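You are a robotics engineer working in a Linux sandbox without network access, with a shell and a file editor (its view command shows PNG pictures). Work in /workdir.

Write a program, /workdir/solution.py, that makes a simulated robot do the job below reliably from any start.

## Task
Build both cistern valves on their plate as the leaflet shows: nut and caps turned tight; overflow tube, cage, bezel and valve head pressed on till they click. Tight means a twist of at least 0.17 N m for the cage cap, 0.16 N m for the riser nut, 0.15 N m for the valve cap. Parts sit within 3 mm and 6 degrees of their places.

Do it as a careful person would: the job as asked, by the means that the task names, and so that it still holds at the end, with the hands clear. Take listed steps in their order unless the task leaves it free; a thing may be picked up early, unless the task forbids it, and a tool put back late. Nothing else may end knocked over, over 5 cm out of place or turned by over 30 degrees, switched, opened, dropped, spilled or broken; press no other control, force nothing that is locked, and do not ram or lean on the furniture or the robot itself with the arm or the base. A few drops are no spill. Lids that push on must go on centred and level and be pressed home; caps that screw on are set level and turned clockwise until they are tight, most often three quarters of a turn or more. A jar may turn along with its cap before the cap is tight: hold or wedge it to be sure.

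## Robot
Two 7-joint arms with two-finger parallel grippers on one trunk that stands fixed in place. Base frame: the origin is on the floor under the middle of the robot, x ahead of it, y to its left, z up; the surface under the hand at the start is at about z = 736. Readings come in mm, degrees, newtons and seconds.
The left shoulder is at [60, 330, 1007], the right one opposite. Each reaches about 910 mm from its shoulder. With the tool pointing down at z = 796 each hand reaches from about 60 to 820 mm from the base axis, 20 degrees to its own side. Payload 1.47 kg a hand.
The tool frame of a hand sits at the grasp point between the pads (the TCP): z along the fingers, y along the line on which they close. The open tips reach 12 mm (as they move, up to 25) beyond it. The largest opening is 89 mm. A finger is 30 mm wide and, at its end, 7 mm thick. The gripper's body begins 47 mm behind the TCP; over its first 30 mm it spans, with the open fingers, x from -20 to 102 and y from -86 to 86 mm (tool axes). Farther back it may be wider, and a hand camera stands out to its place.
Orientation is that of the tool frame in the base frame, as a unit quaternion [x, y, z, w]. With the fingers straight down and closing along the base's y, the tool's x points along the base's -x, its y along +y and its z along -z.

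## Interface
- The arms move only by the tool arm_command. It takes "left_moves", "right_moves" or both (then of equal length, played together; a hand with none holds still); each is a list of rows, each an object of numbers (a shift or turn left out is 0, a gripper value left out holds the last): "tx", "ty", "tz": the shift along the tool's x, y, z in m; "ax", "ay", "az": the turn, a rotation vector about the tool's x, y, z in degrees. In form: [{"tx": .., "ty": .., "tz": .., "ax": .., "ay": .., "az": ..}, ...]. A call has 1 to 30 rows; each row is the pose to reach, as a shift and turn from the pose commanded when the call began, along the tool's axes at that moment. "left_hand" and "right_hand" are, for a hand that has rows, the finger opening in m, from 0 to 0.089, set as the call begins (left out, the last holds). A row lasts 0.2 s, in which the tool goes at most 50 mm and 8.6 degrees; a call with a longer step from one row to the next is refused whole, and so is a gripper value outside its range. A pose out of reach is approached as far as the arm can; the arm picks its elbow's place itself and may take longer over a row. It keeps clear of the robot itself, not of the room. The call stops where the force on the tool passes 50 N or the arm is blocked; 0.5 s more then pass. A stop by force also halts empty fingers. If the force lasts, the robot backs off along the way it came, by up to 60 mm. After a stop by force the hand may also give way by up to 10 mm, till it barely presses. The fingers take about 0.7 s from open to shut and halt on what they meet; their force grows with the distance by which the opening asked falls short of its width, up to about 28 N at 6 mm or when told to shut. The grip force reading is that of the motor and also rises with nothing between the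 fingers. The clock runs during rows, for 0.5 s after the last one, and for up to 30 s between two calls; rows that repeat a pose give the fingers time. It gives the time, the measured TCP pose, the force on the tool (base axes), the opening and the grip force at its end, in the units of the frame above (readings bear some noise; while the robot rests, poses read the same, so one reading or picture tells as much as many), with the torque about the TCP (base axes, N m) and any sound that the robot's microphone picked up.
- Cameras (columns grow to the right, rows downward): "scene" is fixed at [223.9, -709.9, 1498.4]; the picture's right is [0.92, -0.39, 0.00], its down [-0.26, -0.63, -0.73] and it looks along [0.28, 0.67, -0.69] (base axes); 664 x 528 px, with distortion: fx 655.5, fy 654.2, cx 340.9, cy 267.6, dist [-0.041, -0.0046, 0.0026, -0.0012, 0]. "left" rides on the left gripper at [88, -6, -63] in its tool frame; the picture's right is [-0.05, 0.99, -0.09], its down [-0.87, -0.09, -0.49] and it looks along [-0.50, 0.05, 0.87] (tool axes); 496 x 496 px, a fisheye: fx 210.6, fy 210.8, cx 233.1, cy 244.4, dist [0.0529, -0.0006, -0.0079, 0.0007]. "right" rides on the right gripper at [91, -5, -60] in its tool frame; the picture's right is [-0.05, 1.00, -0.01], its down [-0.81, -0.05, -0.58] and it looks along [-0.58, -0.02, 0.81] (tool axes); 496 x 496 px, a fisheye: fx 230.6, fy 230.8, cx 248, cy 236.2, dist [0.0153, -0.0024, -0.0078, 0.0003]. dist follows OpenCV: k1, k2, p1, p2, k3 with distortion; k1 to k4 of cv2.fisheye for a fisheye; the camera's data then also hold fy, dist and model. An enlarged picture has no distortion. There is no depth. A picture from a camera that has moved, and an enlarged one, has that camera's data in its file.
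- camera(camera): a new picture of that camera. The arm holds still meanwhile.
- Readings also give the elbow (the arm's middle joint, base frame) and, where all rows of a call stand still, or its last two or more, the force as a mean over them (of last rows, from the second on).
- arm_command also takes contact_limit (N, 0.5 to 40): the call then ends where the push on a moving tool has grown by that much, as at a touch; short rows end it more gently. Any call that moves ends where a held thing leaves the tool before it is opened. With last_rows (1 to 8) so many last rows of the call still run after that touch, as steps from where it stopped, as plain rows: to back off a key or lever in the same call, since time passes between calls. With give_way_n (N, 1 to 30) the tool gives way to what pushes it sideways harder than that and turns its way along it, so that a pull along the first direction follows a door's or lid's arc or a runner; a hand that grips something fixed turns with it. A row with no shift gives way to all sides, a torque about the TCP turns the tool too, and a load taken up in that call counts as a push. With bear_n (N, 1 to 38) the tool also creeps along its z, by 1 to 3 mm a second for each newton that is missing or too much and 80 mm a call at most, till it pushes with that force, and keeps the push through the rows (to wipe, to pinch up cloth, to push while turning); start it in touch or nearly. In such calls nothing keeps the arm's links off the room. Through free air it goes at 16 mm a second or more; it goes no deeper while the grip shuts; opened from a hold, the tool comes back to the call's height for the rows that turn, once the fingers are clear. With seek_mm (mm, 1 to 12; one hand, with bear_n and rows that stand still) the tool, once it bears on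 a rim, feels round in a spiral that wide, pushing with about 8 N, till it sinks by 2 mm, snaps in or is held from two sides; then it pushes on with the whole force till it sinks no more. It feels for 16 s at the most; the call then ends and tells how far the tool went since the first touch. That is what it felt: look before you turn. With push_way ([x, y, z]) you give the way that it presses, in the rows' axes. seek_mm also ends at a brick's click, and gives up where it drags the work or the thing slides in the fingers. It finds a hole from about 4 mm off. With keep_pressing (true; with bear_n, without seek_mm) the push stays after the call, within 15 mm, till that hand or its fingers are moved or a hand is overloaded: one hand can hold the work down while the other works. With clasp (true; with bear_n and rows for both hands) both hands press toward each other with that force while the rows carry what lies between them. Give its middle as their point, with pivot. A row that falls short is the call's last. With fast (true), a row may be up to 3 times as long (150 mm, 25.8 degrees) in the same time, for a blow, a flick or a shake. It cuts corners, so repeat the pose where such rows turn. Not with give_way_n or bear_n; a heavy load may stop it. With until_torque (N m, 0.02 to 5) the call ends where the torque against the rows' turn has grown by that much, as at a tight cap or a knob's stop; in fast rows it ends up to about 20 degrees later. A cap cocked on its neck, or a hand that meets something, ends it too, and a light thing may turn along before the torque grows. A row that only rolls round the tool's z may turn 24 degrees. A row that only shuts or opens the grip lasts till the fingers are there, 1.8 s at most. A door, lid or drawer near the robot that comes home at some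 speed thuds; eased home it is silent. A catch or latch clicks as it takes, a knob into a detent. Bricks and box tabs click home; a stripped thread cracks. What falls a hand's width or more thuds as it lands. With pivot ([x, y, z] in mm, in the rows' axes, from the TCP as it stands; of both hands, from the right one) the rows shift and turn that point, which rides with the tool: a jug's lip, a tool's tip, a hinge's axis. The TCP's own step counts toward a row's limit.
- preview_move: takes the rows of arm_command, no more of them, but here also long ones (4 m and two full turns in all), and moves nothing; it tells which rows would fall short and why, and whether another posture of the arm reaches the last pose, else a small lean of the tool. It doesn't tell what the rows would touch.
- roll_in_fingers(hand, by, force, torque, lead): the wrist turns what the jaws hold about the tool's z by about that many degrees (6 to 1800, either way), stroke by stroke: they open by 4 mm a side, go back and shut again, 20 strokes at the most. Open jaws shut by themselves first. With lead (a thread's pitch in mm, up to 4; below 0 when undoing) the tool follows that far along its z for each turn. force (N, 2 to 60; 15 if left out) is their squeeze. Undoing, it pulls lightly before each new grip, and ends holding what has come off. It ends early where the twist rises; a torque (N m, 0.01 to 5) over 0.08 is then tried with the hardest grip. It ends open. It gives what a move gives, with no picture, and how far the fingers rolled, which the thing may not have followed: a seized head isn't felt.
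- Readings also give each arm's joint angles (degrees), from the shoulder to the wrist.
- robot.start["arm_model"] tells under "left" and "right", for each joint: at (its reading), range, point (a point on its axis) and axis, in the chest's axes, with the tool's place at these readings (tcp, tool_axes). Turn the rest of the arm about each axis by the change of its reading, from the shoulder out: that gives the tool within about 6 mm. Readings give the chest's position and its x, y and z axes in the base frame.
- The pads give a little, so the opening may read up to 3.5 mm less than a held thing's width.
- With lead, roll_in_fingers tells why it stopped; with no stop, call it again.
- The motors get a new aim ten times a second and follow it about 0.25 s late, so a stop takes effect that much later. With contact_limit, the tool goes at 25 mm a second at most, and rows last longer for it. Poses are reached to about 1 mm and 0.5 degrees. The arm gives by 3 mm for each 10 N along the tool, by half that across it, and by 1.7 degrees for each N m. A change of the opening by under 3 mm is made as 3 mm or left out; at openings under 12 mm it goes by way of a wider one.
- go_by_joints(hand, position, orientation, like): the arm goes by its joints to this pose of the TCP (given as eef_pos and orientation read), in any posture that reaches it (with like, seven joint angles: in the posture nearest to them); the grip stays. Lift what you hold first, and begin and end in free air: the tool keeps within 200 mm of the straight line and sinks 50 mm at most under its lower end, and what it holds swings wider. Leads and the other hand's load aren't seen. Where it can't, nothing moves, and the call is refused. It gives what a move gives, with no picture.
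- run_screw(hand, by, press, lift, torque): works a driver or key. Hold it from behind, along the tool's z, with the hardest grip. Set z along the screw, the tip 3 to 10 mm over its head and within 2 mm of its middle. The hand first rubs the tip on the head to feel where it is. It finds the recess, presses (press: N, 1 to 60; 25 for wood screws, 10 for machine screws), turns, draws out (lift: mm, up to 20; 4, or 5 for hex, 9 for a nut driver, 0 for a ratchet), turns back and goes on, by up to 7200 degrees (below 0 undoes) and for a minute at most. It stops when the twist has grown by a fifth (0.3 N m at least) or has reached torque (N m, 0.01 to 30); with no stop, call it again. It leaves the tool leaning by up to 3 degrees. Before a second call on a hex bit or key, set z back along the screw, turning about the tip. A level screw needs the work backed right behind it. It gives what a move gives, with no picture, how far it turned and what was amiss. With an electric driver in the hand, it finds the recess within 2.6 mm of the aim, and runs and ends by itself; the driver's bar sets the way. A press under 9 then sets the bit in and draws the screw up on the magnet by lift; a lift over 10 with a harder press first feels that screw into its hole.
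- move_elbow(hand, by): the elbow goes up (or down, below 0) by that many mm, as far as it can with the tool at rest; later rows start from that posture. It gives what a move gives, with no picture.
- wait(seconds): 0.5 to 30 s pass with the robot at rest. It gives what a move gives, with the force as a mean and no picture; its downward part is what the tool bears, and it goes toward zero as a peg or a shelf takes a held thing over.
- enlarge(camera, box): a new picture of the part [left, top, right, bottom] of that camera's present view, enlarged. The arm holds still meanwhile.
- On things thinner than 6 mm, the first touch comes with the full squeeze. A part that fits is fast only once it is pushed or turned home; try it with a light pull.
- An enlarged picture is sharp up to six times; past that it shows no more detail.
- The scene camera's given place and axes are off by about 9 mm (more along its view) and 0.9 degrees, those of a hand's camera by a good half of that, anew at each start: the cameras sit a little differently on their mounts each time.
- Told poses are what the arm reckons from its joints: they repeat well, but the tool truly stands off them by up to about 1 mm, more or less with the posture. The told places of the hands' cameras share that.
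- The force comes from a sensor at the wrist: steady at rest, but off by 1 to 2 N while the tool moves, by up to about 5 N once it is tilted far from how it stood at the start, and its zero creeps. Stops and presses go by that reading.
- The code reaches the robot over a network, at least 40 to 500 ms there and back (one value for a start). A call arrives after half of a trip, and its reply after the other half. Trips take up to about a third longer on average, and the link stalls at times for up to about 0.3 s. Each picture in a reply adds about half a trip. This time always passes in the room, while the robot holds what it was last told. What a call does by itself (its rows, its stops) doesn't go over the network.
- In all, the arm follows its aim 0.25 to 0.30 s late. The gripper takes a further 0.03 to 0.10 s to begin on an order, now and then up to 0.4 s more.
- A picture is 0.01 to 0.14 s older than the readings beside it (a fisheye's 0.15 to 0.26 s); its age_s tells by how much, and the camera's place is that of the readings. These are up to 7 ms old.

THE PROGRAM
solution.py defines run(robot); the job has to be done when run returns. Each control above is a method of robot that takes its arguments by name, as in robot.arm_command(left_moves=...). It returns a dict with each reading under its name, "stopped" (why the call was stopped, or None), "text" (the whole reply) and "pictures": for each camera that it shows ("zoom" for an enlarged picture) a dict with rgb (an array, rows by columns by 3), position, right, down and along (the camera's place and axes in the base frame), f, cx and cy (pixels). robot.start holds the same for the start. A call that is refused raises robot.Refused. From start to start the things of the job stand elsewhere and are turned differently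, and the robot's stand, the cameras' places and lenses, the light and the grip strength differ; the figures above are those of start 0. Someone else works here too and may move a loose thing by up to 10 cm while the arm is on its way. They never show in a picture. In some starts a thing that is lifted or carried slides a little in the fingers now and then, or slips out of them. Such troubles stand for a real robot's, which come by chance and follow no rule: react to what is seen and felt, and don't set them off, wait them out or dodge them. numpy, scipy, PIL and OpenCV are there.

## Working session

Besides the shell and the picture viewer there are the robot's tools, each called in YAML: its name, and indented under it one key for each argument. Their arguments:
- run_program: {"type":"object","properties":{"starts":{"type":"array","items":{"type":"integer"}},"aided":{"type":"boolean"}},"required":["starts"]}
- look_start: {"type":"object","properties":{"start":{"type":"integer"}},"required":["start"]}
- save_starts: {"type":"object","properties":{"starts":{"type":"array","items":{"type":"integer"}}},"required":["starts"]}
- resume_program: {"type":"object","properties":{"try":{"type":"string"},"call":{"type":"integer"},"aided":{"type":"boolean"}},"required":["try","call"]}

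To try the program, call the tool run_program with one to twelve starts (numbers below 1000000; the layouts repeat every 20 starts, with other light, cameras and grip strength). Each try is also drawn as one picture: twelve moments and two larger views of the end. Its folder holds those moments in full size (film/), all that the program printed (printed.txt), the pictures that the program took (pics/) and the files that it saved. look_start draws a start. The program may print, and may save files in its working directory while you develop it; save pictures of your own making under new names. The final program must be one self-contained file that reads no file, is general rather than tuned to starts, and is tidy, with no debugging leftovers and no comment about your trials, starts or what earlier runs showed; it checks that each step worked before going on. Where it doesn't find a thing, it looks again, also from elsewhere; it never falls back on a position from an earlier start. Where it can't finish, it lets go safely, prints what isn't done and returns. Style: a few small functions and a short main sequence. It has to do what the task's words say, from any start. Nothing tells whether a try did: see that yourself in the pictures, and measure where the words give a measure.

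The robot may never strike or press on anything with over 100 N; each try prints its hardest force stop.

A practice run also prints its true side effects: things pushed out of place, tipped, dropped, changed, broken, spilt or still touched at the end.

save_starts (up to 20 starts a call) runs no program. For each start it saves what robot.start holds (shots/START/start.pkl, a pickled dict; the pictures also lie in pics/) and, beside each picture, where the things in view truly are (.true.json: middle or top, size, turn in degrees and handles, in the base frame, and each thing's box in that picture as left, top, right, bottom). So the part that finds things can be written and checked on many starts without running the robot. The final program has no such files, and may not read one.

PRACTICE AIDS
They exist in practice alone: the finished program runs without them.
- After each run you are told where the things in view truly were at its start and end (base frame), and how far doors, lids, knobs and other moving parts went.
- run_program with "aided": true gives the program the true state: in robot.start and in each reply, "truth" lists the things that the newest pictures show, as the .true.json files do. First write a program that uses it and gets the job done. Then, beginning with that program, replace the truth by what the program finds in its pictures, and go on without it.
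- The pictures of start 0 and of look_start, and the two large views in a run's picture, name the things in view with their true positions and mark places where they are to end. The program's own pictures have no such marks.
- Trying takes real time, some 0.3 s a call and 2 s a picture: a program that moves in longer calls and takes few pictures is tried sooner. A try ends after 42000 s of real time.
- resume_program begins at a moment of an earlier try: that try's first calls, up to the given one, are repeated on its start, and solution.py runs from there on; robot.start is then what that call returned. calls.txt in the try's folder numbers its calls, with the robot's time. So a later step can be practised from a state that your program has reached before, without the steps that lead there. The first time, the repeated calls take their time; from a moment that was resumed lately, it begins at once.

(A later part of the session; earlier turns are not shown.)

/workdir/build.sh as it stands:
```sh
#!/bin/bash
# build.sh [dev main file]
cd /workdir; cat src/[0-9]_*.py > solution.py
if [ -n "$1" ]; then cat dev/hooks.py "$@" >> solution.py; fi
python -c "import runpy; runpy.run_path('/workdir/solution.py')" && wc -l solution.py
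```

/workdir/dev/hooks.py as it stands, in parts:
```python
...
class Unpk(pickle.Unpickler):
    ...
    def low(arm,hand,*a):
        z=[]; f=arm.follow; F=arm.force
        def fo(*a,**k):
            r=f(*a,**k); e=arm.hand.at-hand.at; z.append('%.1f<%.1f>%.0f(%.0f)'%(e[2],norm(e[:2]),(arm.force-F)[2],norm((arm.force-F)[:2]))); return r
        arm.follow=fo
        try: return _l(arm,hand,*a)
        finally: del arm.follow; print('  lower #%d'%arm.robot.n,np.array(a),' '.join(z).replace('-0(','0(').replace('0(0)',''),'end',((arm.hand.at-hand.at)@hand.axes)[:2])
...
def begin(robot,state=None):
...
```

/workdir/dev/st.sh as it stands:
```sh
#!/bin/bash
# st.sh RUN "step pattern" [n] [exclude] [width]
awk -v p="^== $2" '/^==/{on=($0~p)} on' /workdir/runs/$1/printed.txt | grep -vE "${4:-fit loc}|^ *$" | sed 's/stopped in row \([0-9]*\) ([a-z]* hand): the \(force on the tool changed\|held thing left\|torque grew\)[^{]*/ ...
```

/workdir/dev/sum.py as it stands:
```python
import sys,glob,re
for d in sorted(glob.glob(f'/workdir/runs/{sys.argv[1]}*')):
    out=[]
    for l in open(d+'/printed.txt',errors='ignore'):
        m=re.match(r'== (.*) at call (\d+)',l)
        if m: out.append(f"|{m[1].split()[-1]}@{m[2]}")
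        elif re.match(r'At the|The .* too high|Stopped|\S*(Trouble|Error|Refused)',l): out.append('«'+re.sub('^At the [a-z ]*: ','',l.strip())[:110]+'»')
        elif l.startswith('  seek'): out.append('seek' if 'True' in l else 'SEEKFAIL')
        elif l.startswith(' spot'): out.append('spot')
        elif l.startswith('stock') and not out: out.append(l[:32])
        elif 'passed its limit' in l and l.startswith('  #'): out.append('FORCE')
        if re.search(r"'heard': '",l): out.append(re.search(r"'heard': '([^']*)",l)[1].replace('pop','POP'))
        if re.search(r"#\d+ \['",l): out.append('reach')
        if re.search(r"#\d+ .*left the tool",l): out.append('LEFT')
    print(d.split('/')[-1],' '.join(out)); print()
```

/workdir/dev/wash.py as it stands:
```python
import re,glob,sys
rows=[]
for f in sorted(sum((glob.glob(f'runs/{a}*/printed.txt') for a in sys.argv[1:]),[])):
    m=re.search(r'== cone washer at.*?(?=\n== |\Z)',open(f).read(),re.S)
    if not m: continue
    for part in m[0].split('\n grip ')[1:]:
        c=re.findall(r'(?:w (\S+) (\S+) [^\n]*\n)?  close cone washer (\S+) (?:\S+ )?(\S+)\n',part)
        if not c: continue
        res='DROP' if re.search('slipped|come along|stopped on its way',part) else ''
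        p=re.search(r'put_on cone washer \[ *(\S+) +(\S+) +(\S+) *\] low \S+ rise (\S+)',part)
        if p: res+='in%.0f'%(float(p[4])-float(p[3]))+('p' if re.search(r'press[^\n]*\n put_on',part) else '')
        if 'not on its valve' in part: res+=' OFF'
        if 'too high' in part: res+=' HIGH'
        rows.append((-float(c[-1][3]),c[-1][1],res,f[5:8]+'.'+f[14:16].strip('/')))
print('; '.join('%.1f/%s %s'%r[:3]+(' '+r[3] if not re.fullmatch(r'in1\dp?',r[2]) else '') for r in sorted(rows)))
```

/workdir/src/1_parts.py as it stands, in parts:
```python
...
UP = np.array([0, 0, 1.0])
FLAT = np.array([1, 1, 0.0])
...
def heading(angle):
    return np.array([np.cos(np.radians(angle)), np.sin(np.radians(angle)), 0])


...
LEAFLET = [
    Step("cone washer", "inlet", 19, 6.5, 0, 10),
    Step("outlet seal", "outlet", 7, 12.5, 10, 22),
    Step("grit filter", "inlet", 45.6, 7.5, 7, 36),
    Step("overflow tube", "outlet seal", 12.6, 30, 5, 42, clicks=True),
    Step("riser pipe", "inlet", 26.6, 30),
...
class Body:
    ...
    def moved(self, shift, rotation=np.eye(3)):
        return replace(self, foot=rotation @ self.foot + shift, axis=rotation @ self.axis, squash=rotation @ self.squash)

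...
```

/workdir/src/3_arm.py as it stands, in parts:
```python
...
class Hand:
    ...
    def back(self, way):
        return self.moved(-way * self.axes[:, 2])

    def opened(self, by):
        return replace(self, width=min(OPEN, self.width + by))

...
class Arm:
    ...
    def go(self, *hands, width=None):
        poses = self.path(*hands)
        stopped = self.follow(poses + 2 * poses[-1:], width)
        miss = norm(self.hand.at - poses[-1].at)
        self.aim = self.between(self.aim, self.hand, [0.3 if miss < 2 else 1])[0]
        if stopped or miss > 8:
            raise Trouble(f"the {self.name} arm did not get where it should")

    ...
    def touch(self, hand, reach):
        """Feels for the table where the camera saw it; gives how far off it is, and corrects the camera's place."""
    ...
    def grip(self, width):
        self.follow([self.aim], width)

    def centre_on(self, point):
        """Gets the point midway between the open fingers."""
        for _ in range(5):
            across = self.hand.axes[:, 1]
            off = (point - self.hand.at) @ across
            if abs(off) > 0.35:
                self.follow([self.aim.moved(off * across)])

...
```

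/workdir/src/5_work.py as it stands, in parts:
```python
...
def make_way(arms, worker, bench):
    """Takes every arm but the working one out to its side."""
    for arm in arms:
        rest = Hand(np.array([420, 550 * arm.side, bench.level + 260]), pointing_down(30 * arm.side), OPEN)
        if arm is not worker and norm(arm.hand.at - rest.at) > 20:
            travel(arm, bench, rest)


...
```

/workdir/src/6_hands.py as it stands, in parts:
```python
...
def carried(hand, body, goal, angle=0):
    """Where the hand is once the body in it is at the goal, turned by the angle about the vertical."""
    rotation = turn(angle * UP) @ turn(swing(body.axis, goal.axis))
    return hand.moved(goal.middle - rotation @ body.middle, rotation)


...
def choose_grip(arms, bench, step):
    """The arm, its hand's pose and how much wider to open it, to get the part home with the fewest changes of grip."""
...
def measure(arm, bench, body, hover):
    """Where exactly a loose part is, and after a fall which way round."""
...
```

run_program:
  starts: [25,56,59,40,41,42,43,46,48,49,50,53]
  aided: true

```text
start 25: the program ran to its end; ended at 3080 s after 1941 calls; force stops 0; side effects: none; picture: runs/072_start25/film.png
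truly, at the start (base frame, mm): outlet seal middle [533.0, 129.0, 752.0], turned -153.0 degrees; half flush float middle [397.0, 85.0, 756.0], turned 148.0 degrees; float spacer middle [541.0, 370.0, 752.0], turned -80.0 degrees; full flush float middle [375.0, -247.0, 752.0], turned 143.0 degrees; ring button middle [492.0, 261.0, 755.0], turned 78.0 degrees; centre button middle [732.0, 258.0, 757.0], turned 27.0 degrees; cone washer middle [336.0, -113.0, 747.0], turned 177.0 degrees; grit filter middle [641.0, -75.0, 754.0], turned 11.0 degrees; riser pipe middle [378.0, 0.0, 791.0], turned 64.0 degrees; float stop middle [394.0, -303.0, 750.0], turned 3.0 degrees; fill float middle [459.0, -252.0, 765.0], turned -107.0 degrees; diaphragm middle [368.0, -520.0, 751.0], turned -155.0 degrees; overflow tube middle [644.0, -188.0, 761.0], turned -21.0 degrees; valve cage middle [611.0, 259.0, 779.0], turned 96.0 degrees; cage cap middle [617.0, -454.0, 756.0], turned 152.0 degrees; button bezel middle [341.0, 240.0, 758.0], turned 8.0 degrees
truly, at the end (base frame, mm): outlet seal middle [514.0, -4.0, 771.0], turned -80.0 degrees; half flush float middle [514.0, -4.0, 812.0], turned 118.0 degrees; float spacer middle [514.0, -4.0, 835.0], turned -95.0 degrees; full flush float middle [514.0, -4.0, 853.0], turned 173.0 degrees; ring button middle [514.0, -3.0, 921.0], turned 48.0 degrees; centre button middle [514.0, -3.0, 923.0], turned -136.0 degrees; cone washer middle [509.0, -137.0, 778.0], turned -172.0 degrees; grit filter middle [509.0, -137.0, 814.0], turned -20.0 degrees; riser pipe middle [508.0, -137.0, 831.0], turned 61.0 degrees; float stop middle [508.0, -137.0, 798.0], turned -55.0 degrees; fill float middle [508.0, -138.0, 827.0], turned 14.0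 degrees; overflow tube middle [514.0, -4.0, 824.0], turned 127.0 degrees; valve cage middle [514.0, -3.0, 827.0], turned -49.0 degrees; cage cap middle [514.0, -3.0, 891.0], turned -45.0 degrees; button bezel middle [514.0, -3.0, 910.0], turned -4.0 degrees; riser nut middle [508.0, -138.0, 778.0], turned 177.0 degrees

start 56: the program ran to its end; ended at 2491 s after 1622 calls; force stops 1, the hardest at 50 N; side effects: none; picture: runs/072_start56/film.png
truly, at the start (base frame, mm): outlet seal middle [450.0, -374.0, 747.0], turned -167.0 degrees; half flush float middle [461.0, -79.0, 751.0], turned -86.0 degrees; float spacer middle [575.0, -367.0, 747.0], turned 110.0 degrees; full flush float middle [430.0, -267.0, 747.0], turned 47.0 degrees; ring button middle [435.0, 138.0, 750.0], turned 47.0 degrees; centre button middle [550.0, -498.0, 752.0], turned -42.0 degrees; cone washer middle [720.0, -257.0, 741.0], turned 89.0 degrees; grit filter middle [455.0, 45.0, 749.0], turned -131.0 degrees; riser pipe middle [369.0, -208.0, 786.0], turned -118.0 degrees; float stop middle [644.0, -270.0, 745.0], turned -119.0 degrees; fill float middle [687.0, -68.0, 759.0], turned -148.0 degrees; diaphragm middle [475.0, 225.0, 746.0], turned -31.0 degrees; overflow tube middle [855.0, 237.0, 755.0], turned -34.0 degrees; valve cage middle [710.0, 194.0, 773.0], turned 88.0 degrees; cage cap middle [468.0, 371.0, 750.0], turned 28.0 degrees; button bezel middle [551.0, 248.0, 753.0], turned 105.0 degrees
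truly, at the end (base frame, mm): outlet seal middle [571.0, -31.0, 765.0], turned -105.0 degrees; half flush float middle [571.0, -31.0, 807.0], turned -41.0 degrees; float spacer middle [571.0, -31.0, 830.0], turned 140.0 degrees; full flush float middle [571.0, -31.0, 848.0], turned 92.0 degrees; ring button middle [570.0, -30.0, 917.0], turned 46.0 degrees; centre button middle [570.0, -30.0, 919.0], turned 65.0 degrees; cone washer middle [558.0, -166.0, 773.0], turned -48.0 degrees; grit filter middle [558.0, -166.0, 809.0], turned -130.0 degrees; riser pipe middle [557.0, -166.0, 826.0], turned -118.0 degrees; float stop middle [557.0, -166.0, 793.0], turned -43.0 degrees; fill float middle [557.0, -166.0, 822.0], turned -73.0 degrees; diaphragm middle [558.0, -167.0, 889.0], turned -32.0 degrees; overflow tube middle [571.0, -31.0, 819.0], turned 20.0 degrees; valve cage middle [570.0, -31.0, 822.0], turned 34.0 degrees; cage cap middle [570.0, -31.0, 887.0], turned 92.0 degrees; button bezel middle [570.0, -31.0, 905.0], turned 46.0 degrees

start 59: the program ran to its end; ended at 2207 s after 1682 calls; force stops 0; side effects: none; picture: runs/072_start59/film.png
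truly, at the start (base frame, mm): outlet seal middle [519.0, -384.0, 756.0], turned 39.0 degrees; half flush float middle [410.0, 368.0, 760.0], turned -173.0 degrees; float spacer middle [587.0, -293.0, 756.0], turned 140.0 degrees; full flush float middle [311.0, 397.0, 756.0], turned -23.0 degrees; ring button middle [417.0, -150.0, 759.0], turned 87.0 degrees; centre button middle [327.0, -159.0, 760.0], turned 0.0 degrees; cone washer middle [403.0, 69.0, 752.0], turned 158.0 degrees; grit filter middle [566.0, 48.0, 758.0], turned 110.0 degrees; riser pipe middle [557.0, 113.0, 791.0], turned -151.0 degrees; float stop middle [327.0, 143.0, 754.0], turned 4.0 degrees; fill float middle [356.0, -38.0, 767.0], turned 137.0 degrees; diaphragm middle [393.0, 470.0, 755.0], turned 66.0 degrees; overflow tube middle [474.0, 229.0, 768.0], turned 103.0 degrees; valve cage middle [291.0, 533.0, 780.0], turned -157.0 degrees; cage cap middle [610.0, 358.0, 759.0], turned 164.0 degrees; button bezel middle [645.0, -175.0, 762.0], turned -41.0 degrees
truly, at the end (base frame, mm): outlet seal middle [480.0, 133.0, 773.0], turned 82.0 degrees; half flush float middle [481.0, 133.0, 810.0], turned 143.0 degrees; float spacer middle [480.0, 133.0, 830.0], turned -173.0 degrees; full flush float middle [481.0, 133.0, 846.0], turned -67.0 degrees; ring button middle [481.0, 134.0, 907.0], turned 102.0 degrees; centre button middle [481.0, 134.0, 908.0], turned 11.0 degrees; cone washer middle [491.0, 13.0, 779.0], turned 141.0 degrees; grit filter middle [490.0, 13.0, 812.0], turned 156.0 degrees; riser pipe middle [490.0, 13.0, 826.0], turned -139.0 degrees; float stop middle [490.0, 14.0, 797.0], turned 6.0 degrees; fill float middle [490.0, 13.0, 823.0], turned 122.0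 degrees; diaphragm middle [491.0, 14.0, 882.0], turned 4.0 degrees; overflow tube middle [480.0, 133.0, 820.0], turned -52.0 degrees; valve cage middle [481.0, 133.0, 823.0], turned -93.0 degrees; cage cap middle [481.0, 133.0, 881.0], turned -137.0 degrees; button bezel middle [481.0, 133.0, 897.0], turned -88.0 degrees

start 40: the program ran to its end; ended at 2488 s after 1632 calls; force stops 0; side effects: none; picture: runs/072_start40/film.png
truly, at the start (base frame, mm): outlet seal middle [352.0, 148.0, 744.0], turned 122.0 degrees; half flush float middle [620.0, -9.0, 748.0], turned 7.0 degrees; float spacer middle [576.0, 354.0, 744.0], turned 172.0 degrees; full flush float middle [394.0, -223.0, 744.0], turned 60.0 degrees; ring button middle [315.0, 52.0, 747.0], turned 123.0 degrees; centre button middle [301.0, -100.0, 749.0], turned 153.0 degrees; cone washer middle [451.0, -97.0, 740.0], turned 16.0 degrees; grit filter middle [359.0, -292.0, 746.0], turned -150.0 degrees; riser pipe middle [523.0, -166.0, 780.0], turned 109.0 degrees; float stop middle [584.0, -221.0, 743.0], turned 152.0 degrees; fill float middle [654.0, -328.0, 756.0], turned 61.0 degrees; diaphragm middle [510.0, -295.0, 744.0], turned -111.0 degrees; overflow tube middle [595.0, 94.0, 752.0], turned -25.0 degrees; valve cage middle [611.0, 493.0, 768.0], turned 26.0 degrees; cage cap middle [636.0, 87.0, 748.0], turned 171.0 degrees; button bezel middle [498.0, 220.0, 750.0], turned -41.0 degrees
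truly, at the end (base frame, mm): outlet seal middle [488.0, 107.0, 761.0], turned 79.0 degrees; half flush float middle [488.0, 107.0, 798.0], turned 8.0 degrees; float spacer middle [488.0, 107.0, 818.0], turned -143.0 degrees; full flush float middle [488.0, 107.0, 835.0], turned 91.0 degrees; ring button middle [487.0, 108.0, 895.0], turned 153.0 degrees; centre button middle [487.0, 107.0, 897.0], turned 153.0 degrees; cone washer middle [501.0, -12.0, 768.0], turned -3.0 degrees; grit filter middle [500.0, -12.0, 800.0], turned -165.0 degrees; riser pipe middle [500.0, -12.0, 814.0], turned 124.0 degrees; float stop middle [500.0, -12.0, 785.0], turned 122.0 degrees; fill float middle [500.0, -12.0, 811.0], turned 165.0 degrees; diaphragm middle [500.0, -12.0, 871.0], turned -83.0 degrees; overflow tube middle [488.0, 107.0, 808.0], turned -17.0 degrees; valve cage middle [488.0, 107.0, 811.0], turned 59.0 degrees; cage cap middle [488.0, 107.0, 869.0], turned -79.0 degrees; button bezel middle [488.0, 107.0, 885.0], turned -160.0 degrees

start 41: the program ran to its end; ended at 2475 s after 1561 calls; force stops 0; side effects: none; picture: runs/072_start41/film.png
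truly, at the start (base frame, mm): outlet seal middle [369.0, -340.0, 740.0], turned -61.0 degrees; half flush float middle [668.0, -175.0, 744.0], turned 117.0 degrees; float spacer middle [528.0, -521.0, 740.0], turned 84.0 degrees; full flush float middle [597.0, -430.0, 740.0], turned -10.0 degrees; ring button middle [438.0, 221.0, 743.0], turned 143.0 degrees; centre button middle [321.0, -424.0, 744.0], turned 123.0 degrees; cone washer middle [548.0, 130.0, 735.0], turned 42.0 degrees; grit filter middle [707.0, 114.0, 742.0], turned -158.0 degrees; riser pipe middle [472.0, -191.0, 776.0], turned 167.0 degrees; float stop middle [663.0, -92.0, 738.0], turned 174.0 degrees; fill float middle [424.0, 132.0, 751.0], turned -77.0 degrees; diaphragm middle [607.0, -87.0, 739.0], turned 87.0 degrees; overflow tube middle [332.0, 98.0, 748.0], turned 176.0 degrees; valve cage middle [777.0, 219.0, 764.0], turned -137.0 degrees; cage cap middle [385.0, 331.0, 743.0], turned 14.0 degrees; button bezel middle [399.0, -74.0, 745.0], turned 24.0 degrees
truly, at the end (base frame, mm): outlet seal middle [513.0, 20.0, 757.0], turned -31.0 degrees; half flush float middle [513.0, 19.0, 795.0], turned 13.0 degrees; float spacer middle [514.0, 19.0, 816.0], turned 129.0 degrees; full flush float middle [513.0, 19.0, 834.0], turned 33.0 degrees; ring button middle [513.0, 19.0, 897.0], turned 129.0 degrees; centre button middle [514.0, 19.0, 898.0], turned -177.0 degrees; cone washer middle [505.0, -106.0, 764.0], turned -4.0 degrees; grit filter middle [504.0, -106.0, 798.0], turned 96.0 degrees; riser pipe middle [504.0, -106.0, 813.0], turned 168.0 degrees; float stop middle [504.0, -106.0, 782.0], turned 41.0 degrees; fill float middle [504.0, -106.0, 809.0], turned -152.0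 degrees; diaphragm middle [505.0, -106.0, 871.0], turned 121.0 degrees; overflow tube middle [513.0, 20.0, 806.0], turned -7.0 degrees; valve cage middle [513.0, 19.0, 809.0], turned 43.0 degrees; cage cap middle [513.0, 19.0, 869.0], turned 13.0 degrees; button bezel middle [513.0, 19.0, 886.0], turned -111.0 degrees

start 42: the program ran to its end; ended at 2630 s after 1608 calls; force stops 0; side effects: none; picture: runs/072_start42/film.png
truly, at the start (base frame, mm): outlet seal middle [776.0, -154.0, 749.0], turned 63.0 degrees; half flush float middle [437.0, 480.0, 753.0], turned -18.0 degrees; float spacer middle [637.0, -34.0, 749.0], turned 69.0 degrees; full flush float middle [521.0, 504.0, 749.0], turned 180.0 degrees; ring button middle [574.0, 16.0, 752.0], turned -93.0 degrees; centre button middle [263.0, 596.0, 754.0], turned -42.0 degrees; cone washer middle [363.0, 148.0, 744.0], turned 123.0 degrees; grit filter middle [532.0, -264.0, 751.0], turned -140.0 degrees; riser pipe middle [543.0, -207.0, 788.0], turned -82.0 degrees; float stop middle [592.0, 277.0, 747.0], turned 110.0 degrees; fill float middle [410.0, -114.0, 761.0], turned -115.0 degrees; diaphragm middle [340.0, 222.0, 748.0], turned 13.0 degrees; overflow tube middle [396.0, 75.0, 757.0], turned 176.0 degrees; valve cage middle [466.0, 343.0, 782.0], turned -99.0 degrees; cage cap middle [646.0, 91.0, 753.0], turned 46.0 degrees; button bezel middle [526.0, -123.0, 755.0], turned -17.0 degrees
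truly, at the end (base frame, mm): outlet seal middle [486.0, 222.0, 768.0], turned 120.0 degrees; half flush float middle [486.0, 221.0, 809.0], turned -118.0 degrees; float spacer middle [487.0, 222.0, 832.0], turned 98.0 degrees; full flush float middle [487.0, 221.0, 850.0], turned 104.0 degrees; ring button middle [487.0, 221.0, 919.0], turned -62.0 degrees; centre button middle [486.0, 221.0, 920.0], turned -103.0 degrees; cone washer middle [501.0, 87.0, 775.0], turned 151.0 degrees; grit filter middle [501.0, 87.0, 811.0], turned -20.0 degrees; riser pipe middle [501.0, 86.0, 828.0], turned -52.0 degrees; float stop middle [500.0, 86.0, 795.0], turned 68.0 degrees; fill float middle [501.0, 86.0, 824.0], turned -101.0 degrees; diaphragm middle [501.0, 86.0, 891.0], turned 26.0 degrees; overflow tube middle [486.0, 222.0, 821.0], turned 94.0 degrees; valve cage middle [486.0, 221.0, 824.0], turned -100.0 degrees; cage cap middle [486.0, 221.0, 889.0], turned 156.0 degrees; button bezel middle [486.0, 221.0, 907.0], turned -3.0 degrees

start 43: the program ran to its end; ended at 2327 s after 1562 calls; force stops 0; side effects: none; picture: runs/072_start43/film.png
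truly, at the start (base frame, mm): outlet seal middle [360.0, 67.0, 739.0], turned -97.0 degrees; half flush float middle [246.0, 516.0, 743.0], turned 57.0 degrees; float spacer middle [262.0, 392.0, 739.0], turned -154.0 degrees; full flush float middle [373.0, 310.0, 739.0], turned 41.0 degrees; ring button middle [443.0, 330.0, 742.0], turned 103.0 degrees; centre button middle [494.0, -99.0, 744.0], turned 4.0 degrees; cone washer middle [382.0, 246.0, 734.0], turned -156.0 degrees; grit filter middle [304.0, 233.0, 741.0], turned -73.0 degrees; riser pipe middle [585.0, 3.0, 778.0], turned -97.0 degrees; float stop middle [386.0, 447.0, 737.0], turned -136.0 degrees; fill float middle [377.0, -126.0, 751.0], turned 91.0 degrees; diaphragm middle [522.0, -149.0, 738.0], turned 4.0 degrees; overflow tube middle [542.0, 134.0, 748.0], turned 169.0 degrees; valve cage middle [516.0, 468.0, 765.0], turned 168.0 degrees; cage cap middle [449.0, -185.0, 743.0], turned -53.0 degrees; button bezel middle [593.0, -124.0, 745.0], turned 175.0 degrees
truly, at the end (base frame, mm): outlet seal middle [465.0, 131.0, 758.0], turned -127.0 degrees; half flush float middle [465.0, 131.0, 798.0], turned -15.0 degrees; float spacer middle [465.0, 130.0, 820.0], turned 161.0 degrees; full flush float middle [465.0, 131.0, 839.0], turned 12.0 degrees; ring button middle [464.0, 131.0, 905.0], turned 73.0 degrees; centre button middle [464.0, 132.0, 907.0], turned 60.0 degrees; cone washer middle [472.0, 0.0, 765.0], turned -107.0 degrees; grit filter middle [472.0, -1.0, 801.0], turned -163.0 degrees; riser pipe middle [471.0, 0.0, 817.0], turned -108.0 degrees; float stop middle [471.0, -1.0, 784.0], turned 162.0 degrees; fill float middle [471.0, 0.0, 812.0], turned 165.0 degrees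; diaphragm middle [471.0, 0.0, 878.0], turned 32.0 degrees; overflow tube middle [465.0, 131.0, 809.0], turned 6.0 degrees; valve cage middle [465.0, 131.0, 813.0], turned 41.0 degrees; cage cap middle [465.0, 131.0, 876.0], turned 133.0 degrees; button bezel middle [465.0, 131.0, 894.0], turned -95.0 degrees

start 46: the program ran to its end; ended at 2325 s after 1548 calls; force stops 0; side effects: none; picture: runs/072_start46/film.png
truly, at the start (base frame, mm): outlet seal middle [649.0, 81.0, 752.0], turned 80.0 degrees; half flush float middle [339.0, 467.0, 756.0], turned -56.0 degrees; float spacer middle [433.0, -241.0, 752.0], turned 44.0 degrees; full flush float middle [468.0, 250.0, 752.0], turned -99.0 degrees; ring button middle [498.0, 327.0, 755.0], turned 92.0 degrees; centre button middle [375.0, 168.0, 757.0], turned 9.0 degrees; cone washer middle [517.0, -160.0, 747.0], turned -20.0 degrees; grit filter middle [355.0, -12.0, 754.0], turned -117.0 degrees; riser pipe middle [458.0, 81.0, 791.0], turned 164.0 degrees; float stop middle [646.0, -14.0, 750.0], turned -160.0 degrees; fill float middle [502.0, -306.0, 765.0], turned -179.0 degrees; diaphragm middle [565.0, 469.0, 751.0], turned 113.0 degrees; overflow tube middle [357.0, 254.0, 761.0], turned -160.0 degrees; valve cage middle [842.0, 350.0, 779.0], turned -24.0 degrees; cage cap middle [355.0, 360.0, 756.0], turned -159.0 degrees; button bezel middle [674.0, 174.0, 758.0], turned 44.0 degrees
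truly, at the end (base frame, mm): outlet seal middle [552.0, 140.0, 771.0], turned 63.0 degrees; half flush float middle [551.0, 140.0, 812.0], turned -128.0 degrees; float spacer middle [552.0, 141.0, 834.0], turned 103.0 degrees; full flush float middle [551.0, 140.0, 853.0], turned 141.0 degrees; ring button middle [551.0, 140.0, 920.0], turned 78.0 degrees; centre button middle [550.0, 140.0, 922.0], turned 25.0 degrees; cone washer middle [550.0, 7.0, 778.0], turned 9.0 degrees; grit filter middle [550.0, 6.0, 814.0], turned -88.0 degrees; riser pipe middle [549.0, 6.0, 830.0], turned 150.0 degrees; float stop middle [549.0, 6.0, 798.0], turned -128.0 degrees; fill float middle [549.0, 6.0, 826.0], turned -74.0 degrees; diaphragm middle [548.0, 6.0, 893.0], turned 54.0 degrees; overflow tube middle [552.0, 140.0, 823.0], turned 31.0 degrees; valve cage middle [551.0, 140.0, 827.0], turned -95.0 degrees; cage cap middle [551.0, 140.0, 891.0], turned 16.0 degrees; button bezel middle [551.0, 140.0, 909.0], turned 62.0 degrees

start 48: the program ran to its end; ended at 3117 s after 1874 calls; force stops 0; side effects: none; picture: runs/072_start48/film.png
truly, at the start (base frame, mm): outlet seal middle [616.0, 458.0, 748.0], turned 127.0 degrees; half flush float middle [390.0, 365.0, 752.0], turned 165.0 degrees; float spacer middle [477.0, -144.0, 748.0], turned -40.0 degrees; full flush float middle [725.0, -257.0, 748.0], turned -131.0 degrees; ring button middle [500.0, -201.0, 751.0], turned 85.0 degrees; centre button middle [422.0, -22.0, 753.0], turned 160.0 degrees; cone washer middle [366.0, 208.0, 743.0], turned 41.0 degrees; grit filter middle [442.0, 113.0, 750.0], turned -53.0 degrees; riser pipe middle [644.0, -83.0, 787.0], turned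 -3.0 degrees; float stop middle [340.0, 506.0, 746.0], turned -143.0 degrees; fill float middle [654.0, -159.0, 760.0], turned -154.0 degrees; diaphragm middle [635.0, 127.0, 747.0], turned -98.0 degrees; overflow tube middle [687.0, 66.0, 757.0], turned -143.0 degrees; valve cage middle [741.0, 411.0, 774.0], turned -28.0 degrees; cage cap middle [420.0, -282.0, 751.0], turned -85.0 degrees; button bezel middle [722.0, 106.0, 754.0], turned -160.0 degrees
truly, at the end (base frame, mm): outlet seal middle [543.0, 144.0, 766.0], turned -36.0 degrees; half flush float middle [543.0, 144.0, 807.0], turned 135.0 degrees; float spacer middle [543.0, 144.0, 830.0], turned 5.0 degrees; full flush float middle [542.0, 144.0, 848.0], turned -55.0 degrees; ring button middle [543.0, 144.0, 917.0], turned 99.0 degrees; centre button middle [544.0, 144.0, 919.0], turned 175.0 degrees; cone washer middle [543.0, 11.0, 774.0], turned 73.0 degrees; grit filter middle [542.0, 10.0, 810.0], turned -83.0 degrees; riser pipe middle [542.0, 11.0, 826.0], turned -48.0 degrees; float stop middle [542.0, 10.0, 793.0], turned 160.0 degrees; fill float middle [542.0, 11.0, 822.0], turned -94.0 degrees; diaphragm middle [542.0, 11.0, 889.0], turned -129.0 degrees; overflow tube middle [543.0, 144.0, 819.0], turned 179.0 degrees; valve cage middle [542.0, 144.0, 822.0], turned 69.0 degrees; cage cap middle [542.0, 144.0, 886.0], turned -72.0 degrees; button bezel middle [543.0, 144.0, 906.0], turned -20.0 degrees

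start 49: the program ran to its end; ended at 1348 s after 958 calls; force stops 3, the hardest at 53 N; side effects: outlet cage is still touched; picture: runs/072_start49/film.png
truly, at the start (base frame, mm): outlet seal middle [397.0, 26.0, 754.0], turned -98.0 degrees; half flush float middle [420.0, -207.0, 758.0], turned 87.0 degrees; float spacer middle [585.0, 111.0, 754.0], turned -86.0 degrees; full flush float middle [275.0, 458.0, 754.0], turned 107.0 degrees; ring button middle [621.0, -9.0, 757.0], turned 128.0 degrees; centre button middle [287.0, 311.0, 758.0], turned 120.0 degrees; cone washer middle [503.0, -106.0, 749.0], turned -44.0 degrees; grit filter middle [370.0, 246.0, 756.0], turned 58.0 degrees; riser pipe middle [445.0, -310.0, 790.0], turned 45.0 degrees; float stop middle [362.0, -301.0, 752.0], turned 54.0 degrees; fill float middle [583.0, -444.0, 765.0], turned 115.0 degrees; diaphragm middle [301.0, -47.0, 753.0], turned -157.0 degrees; overflow tube middle [517.0, 385.0, 762.0], turned 147.0 degrees; valve cage middle [615.0, 542.0, 778.0], turned 100.0 degrees; cage cap middle [484.0, 286.0, 757.0], turned 171.0 degrees; button bezel middle [379.0, 124.0, 760.0], turned -73.0 degrees
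truly, at the end (base frame, mm): outlet seal middle [483.0, 113.0, 771.0], turned -66.0 degrees; half flush float middle [483.0, 114.0, 810.0], turned 89.0 degrees; float spacer middle [484.0, 114.0, 831.0], turned -116.0 degrees; full flush float middle [484.0, 113.0, 848.0], turned 48.0 degrees; ring button middle [621.0, -9.0, 757.0], turned 128.0 degrees; centre button middle [287.0, 311.0, 758.0], turned 120.0 degrees; cone washer middle [495.0, -12.0, 778.0], turned 8.0 degrees; grit filter middle [496.0, -13.0, 812.0], turned 43.0 degrees; riser pipe middle [495.0, -12.0, 827.0], turned 74.0 degrees; float stop middle [496.0, -12.0, 796.0], turned 84.0 degrees; fill float middle [496.0, -12.0, 823.0], turned -154.0 degrees; diaphragm middle [301.0, -47.0, 753.0], turned -157.0 degrees; overflow tube middle [483.0, 113.0, 820.0], turned 30.0 degrees; valve cage middle [532.0, 667.0, 804.0], turned -139.0 degrees; cage cap middle [484.0, 286.0, 757.0], turned 171.0 degrees; button bezel middle [379.0, 124.0, 760.0], turned -73.0 degrees

start 50: the program ran to its end; ended at 1250 s after 588 calls; force stops 0; side effects: none; picture: runs/072_start50/film.png
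truly, at the start (base frame, mm): outlet seal middle [563.0, 167.0, 742.0], turned 16.0 degrees; half flush float middle [370.0, -270.0, 746.0], turned -14.0 degrees; float spacer middle [404.0, 110.0, 742.0], turned -101.0 degrees; full flush float middle [354.0, -52.0, 742.0], turned -44.0 degrees; ring button middle [300.0, -243.0, 745.0], turned -81.0 degrees; centre button middle [248.0, -513.0, 747.0], turned 99.0 degrees; cone washer middle [427.0, 31.0, 738.0], turned -43.0 degrees; grit filter middle [523.0, -202.0, 744.0], turned -166.0 degrees; riser pipe middle [248.0, -281.0, 778.0], turned -99.0 degrees; float stop middle [318.0, 106.0, 740.0], turned -136.0 degrees; fill float middle [268.0, -386.0, 754.0], turned 114.0 degrees; diaphragm middle [561.0, -481.0, 741.0], turned -126.0 degrees; overflow tube middle [376.0, 282.0, 750.0], turned 138.0 degrees; valve cage middle [709.0, 197.0, 766.0], turned 41.0 degrees; cage cap middle [607.0, -36.0, 746.0], turned 145.0 degrees; button bezel middle [324.0, -139.0, 748.0], turned -134.0 degrees
truly, at the end (base frame, mm): outlet seal middle [563.0, 167.0, 742.0], turned 16.0 degrees; half flush float middle [370.0, -270.0, 746.0], turned -14.0 degrees; float spacer middle [404.0, 110.0, 742.0], turned -101.0 degrees; full flush float middle [354.0, -52.0, 742.0], turned -44.0 degrees; ring button middle [300.0, -243.0, 745.0], turned -81.0 degrees; centre button middle [248.0, -513.0, 747.0], turned 99.0 degrees; cone washer middle [378.0, -63.0, 747.0], turned -68.0 degrees; grit filter middle [523.0, -202.0, 744.0], turned -166.0 degrees; riser pipe middle [248.0, -281.0, 778.0], turned -99.0 degrees; float stop middle [318.0, 106.0, 740.0], turned -136.0 degrees; fill float middle [268.0, -386.0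, 754.0], turned 114.0 degrees; diaphragm middle [561.0, -481.0, 741.0], turned -126.0 degrees; overflow tube middle [376.0, 282.0, 750.0], turned 138.0 degrees; valve cage middle [709.0, 197.0, 766.0], turned 41.0 degrees; cage cap middle [607.0, -36.0, 746.0], turned 145.0 degrees; button bezel middle [324.0, -139.0, 748.0], turned -134.0 degrees

start 53: the program ran to its end; ended at 749 s after 424 calls; force stops 0; side effects: none; picture: runs/072_start53/film.png
truly, at the start (base frame, mm): outlet seal middle [427.0, 210.0, 750.0], turned 156.0 degrees; half flush float middle [562.0, 496.0, 753.0], turned 74.0 degrees; float spacer middle [595.0, 549.0, 750.0], turned 18.0 degrees; full flush float middle [394.0, 396.0, 750.0], turned -87.0 degrees; ring button middle [448.0, -235.0, 752.0], turned -2.0 degrees; centre button middle [311.0, 474.0, 754.0], turned 88.0 degrees; cone washer middle [442.0, 18.0, 745.0], turned -168.0 degrees; grit filter middle [608.0, 220.0, 752.0], turned 37.0 degrees; riser pipe middle [590.0, -111.0, 786.0], turned -3.0 degrees; float stop middle [412.0, -104.0, 748.0], turned 103.0 degrees; fill float middle [499.0, -130.0, 761.0], turned -16.0 degrees; diaphragm middle [424.0, 324.0, 749.0], turned -123.0 degrees; overflow tube middle [672.0, 97.0, 758.0], turned 14.0 degrees; valve cage middle [715.0, 470.0, 774.0], turned 47.0 degrees; cage cap middle [667.0, -242.0, 753.0], turned 68.0 degrees; button bezel middle [536.0, 333.0, 755.0], turned 133.0 degrees
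truly, at the end (base frame, mm): outlet seal middle [427.0, 210.0, 750.0], turned 156.0 degrees; half flush float middle [562.0, 496.0, 753.0], turned 74.0 degrees; float spacer middle [595.0, 549.0, 750.0], turned 18.0 degrees; full flush float middle [394.0, 396.0, 750.0], turned -87.0 degrees; ring button middle [448.0, -235.0, 752.0], turned -2.0 degrees; centre button middle [311.0, 474.0, 754.0], turned 88.0 degrees; cone washer middle [442.0, 601.0, 745.0], turned 20.0 degrees; grit filter middle [608.0, 220.0, 752.0], turned 37.0 degrees; riser pipe middle [590.0, -111.0, 786.0], turned -3.0 degrees; float stop middle [412.0, -104.0, 748.0], turned 103.0 degrees; fill float middle [499.0, -130.0, 761.0], turned -16.0 degrees; diaphragm middle [424.0, 324.0, 749.0], turned -123.0 degrees; overflow tube middle [672.0, 97.0, 758.0], turned 14.0 degrees; valve cage middle [715.0, 470.0, 774.0], turned 47.0 degrees; cage cap middle [667.0, -242.0, 753.0], turned 68.0 degrees; button bezel middle [536.0, 333.0, 755.0], turned 133.0 degrees
```

```bash
cd /workdir; python dev/sum.py 072 | sed 's/|[a-z]*@[0-9]* \(|[a-z]*@[0-9]* \)*\(|[a-z]*@[0-9]*\)/\2/g' | grep .
```

```text
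072_start25 stock 19 level 739.1 scale 1.077 |washer@124 «the cone washer has slipped.» «the cone washer has slipped.» «the cone washer has slipped.» LEFT |seal@319 LEFT LEFT |filter@376 seek |tube@453 spot snap |stop@979 seek |cage@1116 spot snap |head@1191 snap |cap@1240 POP «a snap fit came loose.» snap |diaphragm@1407 LEFT LEFT SEEKFAIL «the diaphragm does not go on.» spot «the diaphragm is not where it was.» «the diaphragm is nowhere to be seen.» |bezel@1612 snap LEFT |end@1936
072_start40 stock 19 level 740.4 scale 0.960 |filter@249 seek |tube@312 spot snap |stop@778 «the float stop is not where it was.» |cage@934 spot spot LEFT snap LEFT |head@1050 snap |bezel@1281 snap |end@1630
072_start41 stock 19 level 740.0 scale 1.001 |seal@186 LEFT |tube@298 spot snap |float@809 «the fingers missed the full flush float.» |cage@932 spot snap |head@1010 snap |cap@1058 LEFT |bezel@1242 snap |end@1559
072_start42 stock 19 level 739.1 scale 1.082 |seal@189 spot LEFT |filter@267 seek |tube@332 spot seek snap |cage@973 spot snap |head@1060 LEFT «the left arm was stopped on its way.» snap |bezel@1310 snap |end@1606
072_start43 stock 19 level 739.4 scale 1.056 |tube@293 spot snap |nut@467 reach |cage@911 spot snap LEFT |head@1007 snap |cap@1060 POP «a snap fit came loose.» snap |bezel@1262 snap |cap@1317 LEFT LEFT |end@1560
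072_start46 stock 19 level 739.2 scale 1.072 |tube@290 spot snap |cage@892 spot spot snap |head@993 snap |bezel@1227 snap |end@1546
072_start48 stock 19 level 739.2 scale 1.071 |washer@125 LEFT |filter@248 seek |tube@317 spot snap |nut@485 «the riser nut does not get tight.» |cage@1118 spot spot snap |head@1221 snap |bezel@1451 POP snap POP LEFT snap POP LEFT snap |end@1872
072_start49 stock 19 level 740.0 scale 1.003 |tube@292 spot seek snap |float@407 «the half flush float is not where it was.» |nut@473 reach |cage@898 spot LEFT «the left arm did not get where it should.» spot «the left arm did not get where it should.» spot FORCE «the left arm did not get where it should.» spot «the left arm did not get where it should.» spot FORCE «the left arm did not get where it should.» spot «the left arm did not get where it should.» spot FORCE «the left arm did not get where it should.» «<run_path>.Trouble: the valve cage could not be fitted» spot «<run_path>.Trouble: the left arm did not get where it should»
072_start50 stock 19 level 740.2 scale 0.982 |washer@129 «the cone washer has slipped.» «the cone washer is nowhere to be seen.» «the cone washer is not where it was.» «something is in the way to the cone washer.» «the cone washer is not where it was.» «the cone washer is not where it was.» «the cone washer is nowhere to be seen.» «<run_path>.Trouble: the cone washer could not be fitted»
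072_start53 stock 19 level 740.1 scale 0.992 |washer@128 «the cone washer did not come along.» «the cone washer did not come along.» «the cone washer has slipped.» «the cone washer did not come along.» «the cone washer did not come along.» «the cone washer did not come along.» spot «the cone washer is not where it was.» «<run_path>.Trouble: the cone washer could not be fitted»
072_start56 stock 19 level 739.1 scale 1.084 |washer@124 LEFT |seal@193 LEFT LEFT |filter@245 seek |tube@303 spot spot snap |spacer@753 seek |cage@931 spot snap |head@1008 snap |diaphragm@1185 FORCE |bezel@1231 seek POP snap snap LEFT |cap@1352 spot |button@1581 seek |end@1620
072_start59 stock 19 level 740.4 scale 0.962 |tube@304 spot snap |float@881 seek seek seek |cage@1005 spot seek snap |head@1079 snap |cap@1131 seek POP «a snap fit came loose.» snap |bezel@1342 snap |cap@1395 LEFT |end@1680
```

```bash
cd /workdir && dev/st.sh 072_start53 "cone washer" 90 "fit \|held\|press\|contact" 170; python dev/wash.py 07
```

```text
== cone washer at call 128 207s
 grip left [442.3 17.55 767.43] [-0. -0. 9.26] w 28.6 22
 fit loc [136 133] 0.86 cone washer [442.07 17.4 740.68] ax[-0. 0.] s0.992 [-0.23 -0.15 0.3]
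 measure cone washer left 0.86 col 0.5 [0.25 -0.12 0.3]
 #139 233s arm_ l {'contact_limit': 3} 11 [442.1 18.1 764.1] F [0.3 -0.1 1.2] M [0.05 0.05 0.01] w 50.2 0.0 row9 force on the tool changed 
 press #141 [2. 757.21] 762.9:5(1) 763.1:1(0) drift [0. -0.1]
 TOUCH cone washer left -0.07 table 0.53
 #147 242s arm_ l {'left_hand': 0.0258} 1 [442.3 16.9 768.3] F [-0.1 -0.4 0.5] M [0.05 0.0 0.01] w 25.1 2.0 
 close cone washer 28.6 -3.5
 #148 243s arm_ l {'left_hand': 0.0326} 1 [442.3 17.0 768.3] F [0.0 -0.5 0.2] M [0.08 0.0 0.01] w 31.9 0.1 
 #149 244s arm_ l {'left_hand': 0.0258} 1 [442.3 16.9 768.4] F [-0.2 -0.5 0.7] M [0.07 -0.02 0.01] w 25.1 1.8 
 close cone washer 28.6 -3.5
 #150 246s arm_ l {'left_hand': 0.0326} 1 [442.3 17.0 768.4] F [0.0 -0.6 0.4] M [0.09 0.0 0.01] w 31.9 0.0 
 #151 247s arm_ l {'left_hand': 0.0258} 1 [442.4 16.9 768.5] F [-0.1 -0.4 0.5] M [0.07 -0.01 0.01] w 25.1 1.8 
 close cone washer 28.6 -3.5
 #152 248s arm_ l {'left_hand': 0.0326} 1 [442.4 17.0 768.5] F [-0.1 -0.2 0.5] M [0.04 0.0 0.01] w 31.9 0.1 
 #153 250s arm_ l {'left_hand': 0.0258} 1 [442.4 17.0 768.8] F [-0.4 -0.3 1.3] M [0.02 0.0 0.01] w 24.7 2.6 
 close cone washer 28.6 -3.9
 #154 251s arm_ l {'left_hand': 0.0326} 1 [442.4 17.0 768.8] F [-0.1 -0.4 0.4] M [0.06 -0.02 0.01] w 32.7 0.0 
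 #155 252s arm_ l {'left_hand': 0.0258} 1 [442.5 17.0 768.9] F [-0.2 -0.4 0.6] M [0.08 -0.03 0.01] w 26.2 1.2 
 close cone washer 28.6 -2.4
 fit loc [157] 0.08 cone washer [442.07 16.75 769.9] ax[0.02 -0.02] s0.992 [0.07 -0.13 -0.11]
 LOAD cone washer left 0.08 [0.07 0.13 -0.11]
 held [-0.35 -0. 27.34] [-0.47 0.] [([1.0 -1.1 28.8] 0)]
At the cone washer: the cone washer did not come along.
 fit loc [158] 0.08 cone washer [442.11 16.86 769.93] ax[0.03 -0.] s0.992 [0.11 -0.02 -0.08]
 LOAD cone washer left 0.08 [-0.04 0.11 -0.08]
 held [-0.35 -0. 27.34] [-0.47 0.] [([1.0 -1.1 28.8] 0)]
stock 19 level 740.1 scale 0.992 fill float [499. -130. 760.]; ring button [448. -235. 751.]; half flush float [563. 496. 752.]; float spacer [596. 549. 749.]; full flush
 grip left [441.48 17.75 767.55] [-0. -0. 9.3] w 28.6 22
 fit loc [184 181] 0.86 cone washer [441.39 17.45 740.76] ax[-0. 0.] s0.992 [-0.09 -0.31 0.25]
 fit loc [184 181] 0.70 cone washer [441.44 17.37 746.71] ax[-0. -0. -1.] s0.992 [-0.04 -0.38 -1.29]
 measure cone washer left 0.86 col 0.7 [0.31 0.08 0.25]
 #187 316s arm_ l {'contact_limit': 3} 11 [441.8 17.8 764.0] F [-0.3 -0.4 1.1] M [0.09 -0.05 0.02] w 50.5 0.0 row9 force on the tool changed 
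 press #189 [2. 757.29] 762.8:5(2) 763.1:1(0) drift [-0.8 -0.7]
 TOUCH cone washer left -0.15 table 0.53
 #192 321s arm_ l {'left_hand': 0.0258} 1 [441.4 17.9 768.9] F [0.0 -0.5 0.7] M [0.06 -0.01 0.02] w 26.2 1.4 
 close cone washer 28.6 -2.4
 fit loc [194] 0.08 cone washer [441.24 17.51 769.89] ax[0.05 0.15] s0.992 [-0.11 -0.01 0.07]
 LOAD cone washer left 0.08 [0.07 -0.09 0.07]
 held [0.08 0. 27.33] [0.28 0.] [([0.4 -1.5 28.6] 0)]
At the cone washer: the cone washer did not come along.
 fit loc [195] 0.08 cone washer [441.26 17.46 769.85] ax[0.07 0.14] s0.992 [-0.09 -0.06 0.04]
 LOAD cone washer left 0.08 [0.1 -0.04 0.04]
 held [0.08 0. 27.33] [0.28 0.] [([0.4 -1.5 28.6] 0)]
stock 19 level 740.1 scale 0.992 fill float [499. -130. 760.]; ring button [448. -235. 751.]; half flush float [563. 496. 752.]; float spacer [596. 549. 749.]; full flush
 grip left [440.92 19.53 767.53] [-0. -0. 9.18] w 28.6 22
 fit loc [221 218] 0.85 cone washer [440.83 19.17 740.93] ax[-0. 0.] s0.992 [-0.09 -0.36 0.45]
 fit loc [221 218] 0.69 cone washer [440.89 19.12 746.84] ax[-0. 0. -1.] s0.992 [-0.02 -0.4 -1.14]
 measure cone washer left 0.85 col 0.8 [0.35 0.12 0.45]
 #224 385s arm_ l {'contact_limit': 3} 11 [441.2 19.4 764.0] F [-0.2 -0.6 0.4] M [0.1 -0.03 0.02] w 50.5 0.5 row9 force on the tool changed 
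 press #226 [2. 757.47] 762.9:5(2) 762.9:1(1) drift [0. -0.1]
 TOUCH cone washer left -0.52 table 0.33
 #230 392s arm_ l {'left_hand': 0.0258} 1 [441.3 19.0 768.2] F [-0.4 -0.4 0.6] M [0.06 -0.05 0.01] w 25.8 0.9 
 close cone washer 28.6 -2.8
 fit loc [232] 0.75 cone washer [440.49 19.72 765.96] ax[0.04 -0.35] s0.992 [0.15 -0.04 -4.55]
 LOAD cone washer left 0.75 [-0.05 0.15 -4.55]
 held [-0.43 -0.02 31.38] [0.37 -0.] [([0.5 -0.3 21.7] 13)]
 fit loc [238 235] 0.79 inlet [564.49 42.22 749.76] ax[0. -0.] s0.992 [-0.61 0.43 -1.44]
 measure inlet left 0.79 [-0.03 -0.74 -1.44]
 fit loc [239] 0.18 cone washer [564.75 41.36 817.71] ax[-0.16 0.2] s0.992 [-0.09 0.02 -9.95]
 LOAD cone washer left 0.18 [0.03 -0.08 -9.95]
 held [-0.43 -0.02 31.38] [0.37 -0.] [([124.8 20.4 86.4] 0)]
At the cone washer: the cone washer has slipped.
 fit loc [240] 0.17 cone washer [564.9 41.6 817.71] ax[-0.16 0.2] s0.992 [0.06 0.25 -9.95]
 LOAD cone washer left 0.17 [-0.25 -0.09 -9.95]
 held [-0.43 -0.02 31.38] [0.37 -0.] [([124.8 20.4 86.4] 0)]
 fit loc [243] 0.40 cone washer [565. 42.02 769.59] ax[0.11 -0.01] s0.992 [-0.1 0.23 -0.46]
 fit [243] 0.59 inlet [565.03 42.48 750.73] ax[0. -0.] s0.992
 after 0.40 col 10.9 [-0.1 0.23 -0.46] left cone washer hid 0.59
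stock 19 level 740.1 scale 0.992 fill float [499. -130. 760.]; ring button [448. -235. 751.]; half flush float [563. 496. 752.]; float spacer [596. 549. 749.]; full flush
 grip left [440.67 21.02 767.55] [-0. -0. 9.06] w 28.6 22
 fit loc [269 266] 0.84 cone washer [440.58 20.48 740.33] ax[-0. 0.] s0.992 [-0.09 -0.54 -0.18]
 fit loc [269 266] 0.65 cone washer [440.5 20.59 748.22] ax[-0. -0. -1.] s0.992 [-0.17 -0.43 0.22]
 measure cone washer left 0.84 col 0.7 [0.51 0.21 -0.18]
 #272 470s arm_ l {'contact_limit': 3} 11 [440.7 20.2 763.8] F [-0.1 -0.5 0.3] M [0.07 0.0 0.01] w 50.5 0.0 row9 force on the tool changed 
 press #274 [2. 756.86] 762.7:4(1) 762.8:1(1) drift [0.1 -0.1]
 TOUCH cone washer left -0.02 table 0.23
 #276 475s arm_ l {'left_hand': 0.0258} 1 [440.3 20.4 768.3] F [0.0 -0.8 0.1] M [0.1 0.01 0.01] w 27.0 1.6 
 close cone washer 28.6 -1.6
 #277 476s arm_ l {'left_hand': 0.0326} 1 [440.3 20.5 768.3] F [0.0 -0.6 0.3] M [0.09 0.0 0.01] w 31.9 0.1 
 #278 478s arm_ l {'left_hand': 0.0258} 1 [440.3 20.4 768.5] F [-0.1 -0.4 0.4] M [0.06 0.0 0.01] w 24.7 1.9 
 close cone washer 28.6 -3.9
 #279 479s arm_ l {'left_hand': 0.0326} 1 [440.3 20.4 768.5] F [-0.1 -0.3 0.2] M [0.05 -0.01 0.01] w 32.7 0.0 
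 #280 480s arm_ l {'left_hand': 0.0258} 1 [440.3 20.4 768.6] F [-0.1 -0.7 0.4] M [0.1 0.01 0.01] w 27.0 1.5 
 close cone washer 28.6 -1.6
 #281 482s arm_ l {'left_hand': 0.0326} 1 [440.3 20.4 768.6] F [0.0 -0.5 0.0] M [0.07 0.0 0.02] w 32.3 0.1 
 #282 483s arm_ l {'left_hand': 0.0258} 1 [440.3 20.4 768.7] F [-0.1 -0.7 0.4] M [0.1 0.0 0.01] w 26.2 2.3 
 close cone washer 28.6 -2.4
 fit loc [284] 0.07 cone washer [440.14 21.02 770.07] ax[-0.04 -0.1] s0.992 [0.04 -0.03 -0.04]
2.0/1.5 in13p; 2.1/1.9 in12p; 2.2/1.2 DROP 072.25; 2.3/0.9 DROP 072.50; 2.3/1.7 in12; 2.4/1.2 DROP 072.53; 2.4/1.3 in12; 2.4/1.4 DROP 072.53; 2.4/1.6 in15p; 2.4/1.8 DROP 072.53; 2.4/2.1 DROP 072.53; 2.4/2.3 DROP 072.53; 2.5/0.9 in12; 2.5/1.0 in13; 2.5/1.5 DROP 072.25; 2.5/1.7 in12; 2.5/2.0 DROP 072.25; 2.6/1.3 in11; 2.6/1.4 in12p; 2.7/1.4 in12; 2.8/0.9 DROP 072.53; 2.8/1.6  072.53
```

```bash
cd /workdir && cat > dev/m_x.py <<'E'
STATE='/workdir/runs/072_start53/state128.pkl'
def run(robot):
    try:
        robot,arms,bench=begin(robot,STATE); robot.quiet=True
        step=LEAFLET[0]
        def T():
            r=robot.camera(camera=arm.name)
            return next((np.array(x['centre']),x.get('tilt'),x.get('yaw')) for x in r['truth'] if x['name']==step.name)
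        arm,hand,room=choose_grip(arms,bench,step); make_way(arms,arm,bench)
        body=bench.loose[step.name]
        seen=measure(arm,bench,body,hand.opened(room).back(35)); off=seen.foot-T()[0]
        hand=carried(hand,body,seen); low=hand.opened(22); low=low.moved((seen.foot[2]-low.lowest)*UP)
        rise=arm.touch(low,6); hand=hand.moved(rise); base=seen.moved(rise).foot
        arm.go(hand.back(30))
        for rep in range(3):
          for dz in (0,-1.6):
            for by in (2.7,3.7,4.7):
                p,t,y=T()
                h=hand.moved((p+off-base)*FLAT+dz*UP)
                arm.go(h.back(12),h,width=50); arm.centre_on(h.at)
                arm.grip(hand.width-by); sq=hand.width-arm.hand.width; gf=arm.reply[arm.name+'_grip_force']; tip=arm.hand.lowest-base[2]
                arm.go(h.back(30)); a=T(); sq2=hand.width-arm.hand.width
                arm.go(h.back(20).moved(heading(0)*40),h.back(50),h.back(20).moved(heading(90)*40),h.back(30)); b=T()
                print('RES by %.1f sq %.1f %.1f F %.1f tip %.1f yaw %.0f t%d'%(by,sq,sq2,gf,tip,y,t),a[0][2]-p[2],a[1],b[0][2]-p[2],b[1])
                arm.go(h.back(1)); arm.grip(50); arm.go(h.back(30))
    except Exception:
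        traceback.print_exc(file=sys.stdout)
    print(' '*4000)
E
./build.sh dev/m_x.py
```

```text
1762 solution.py
```

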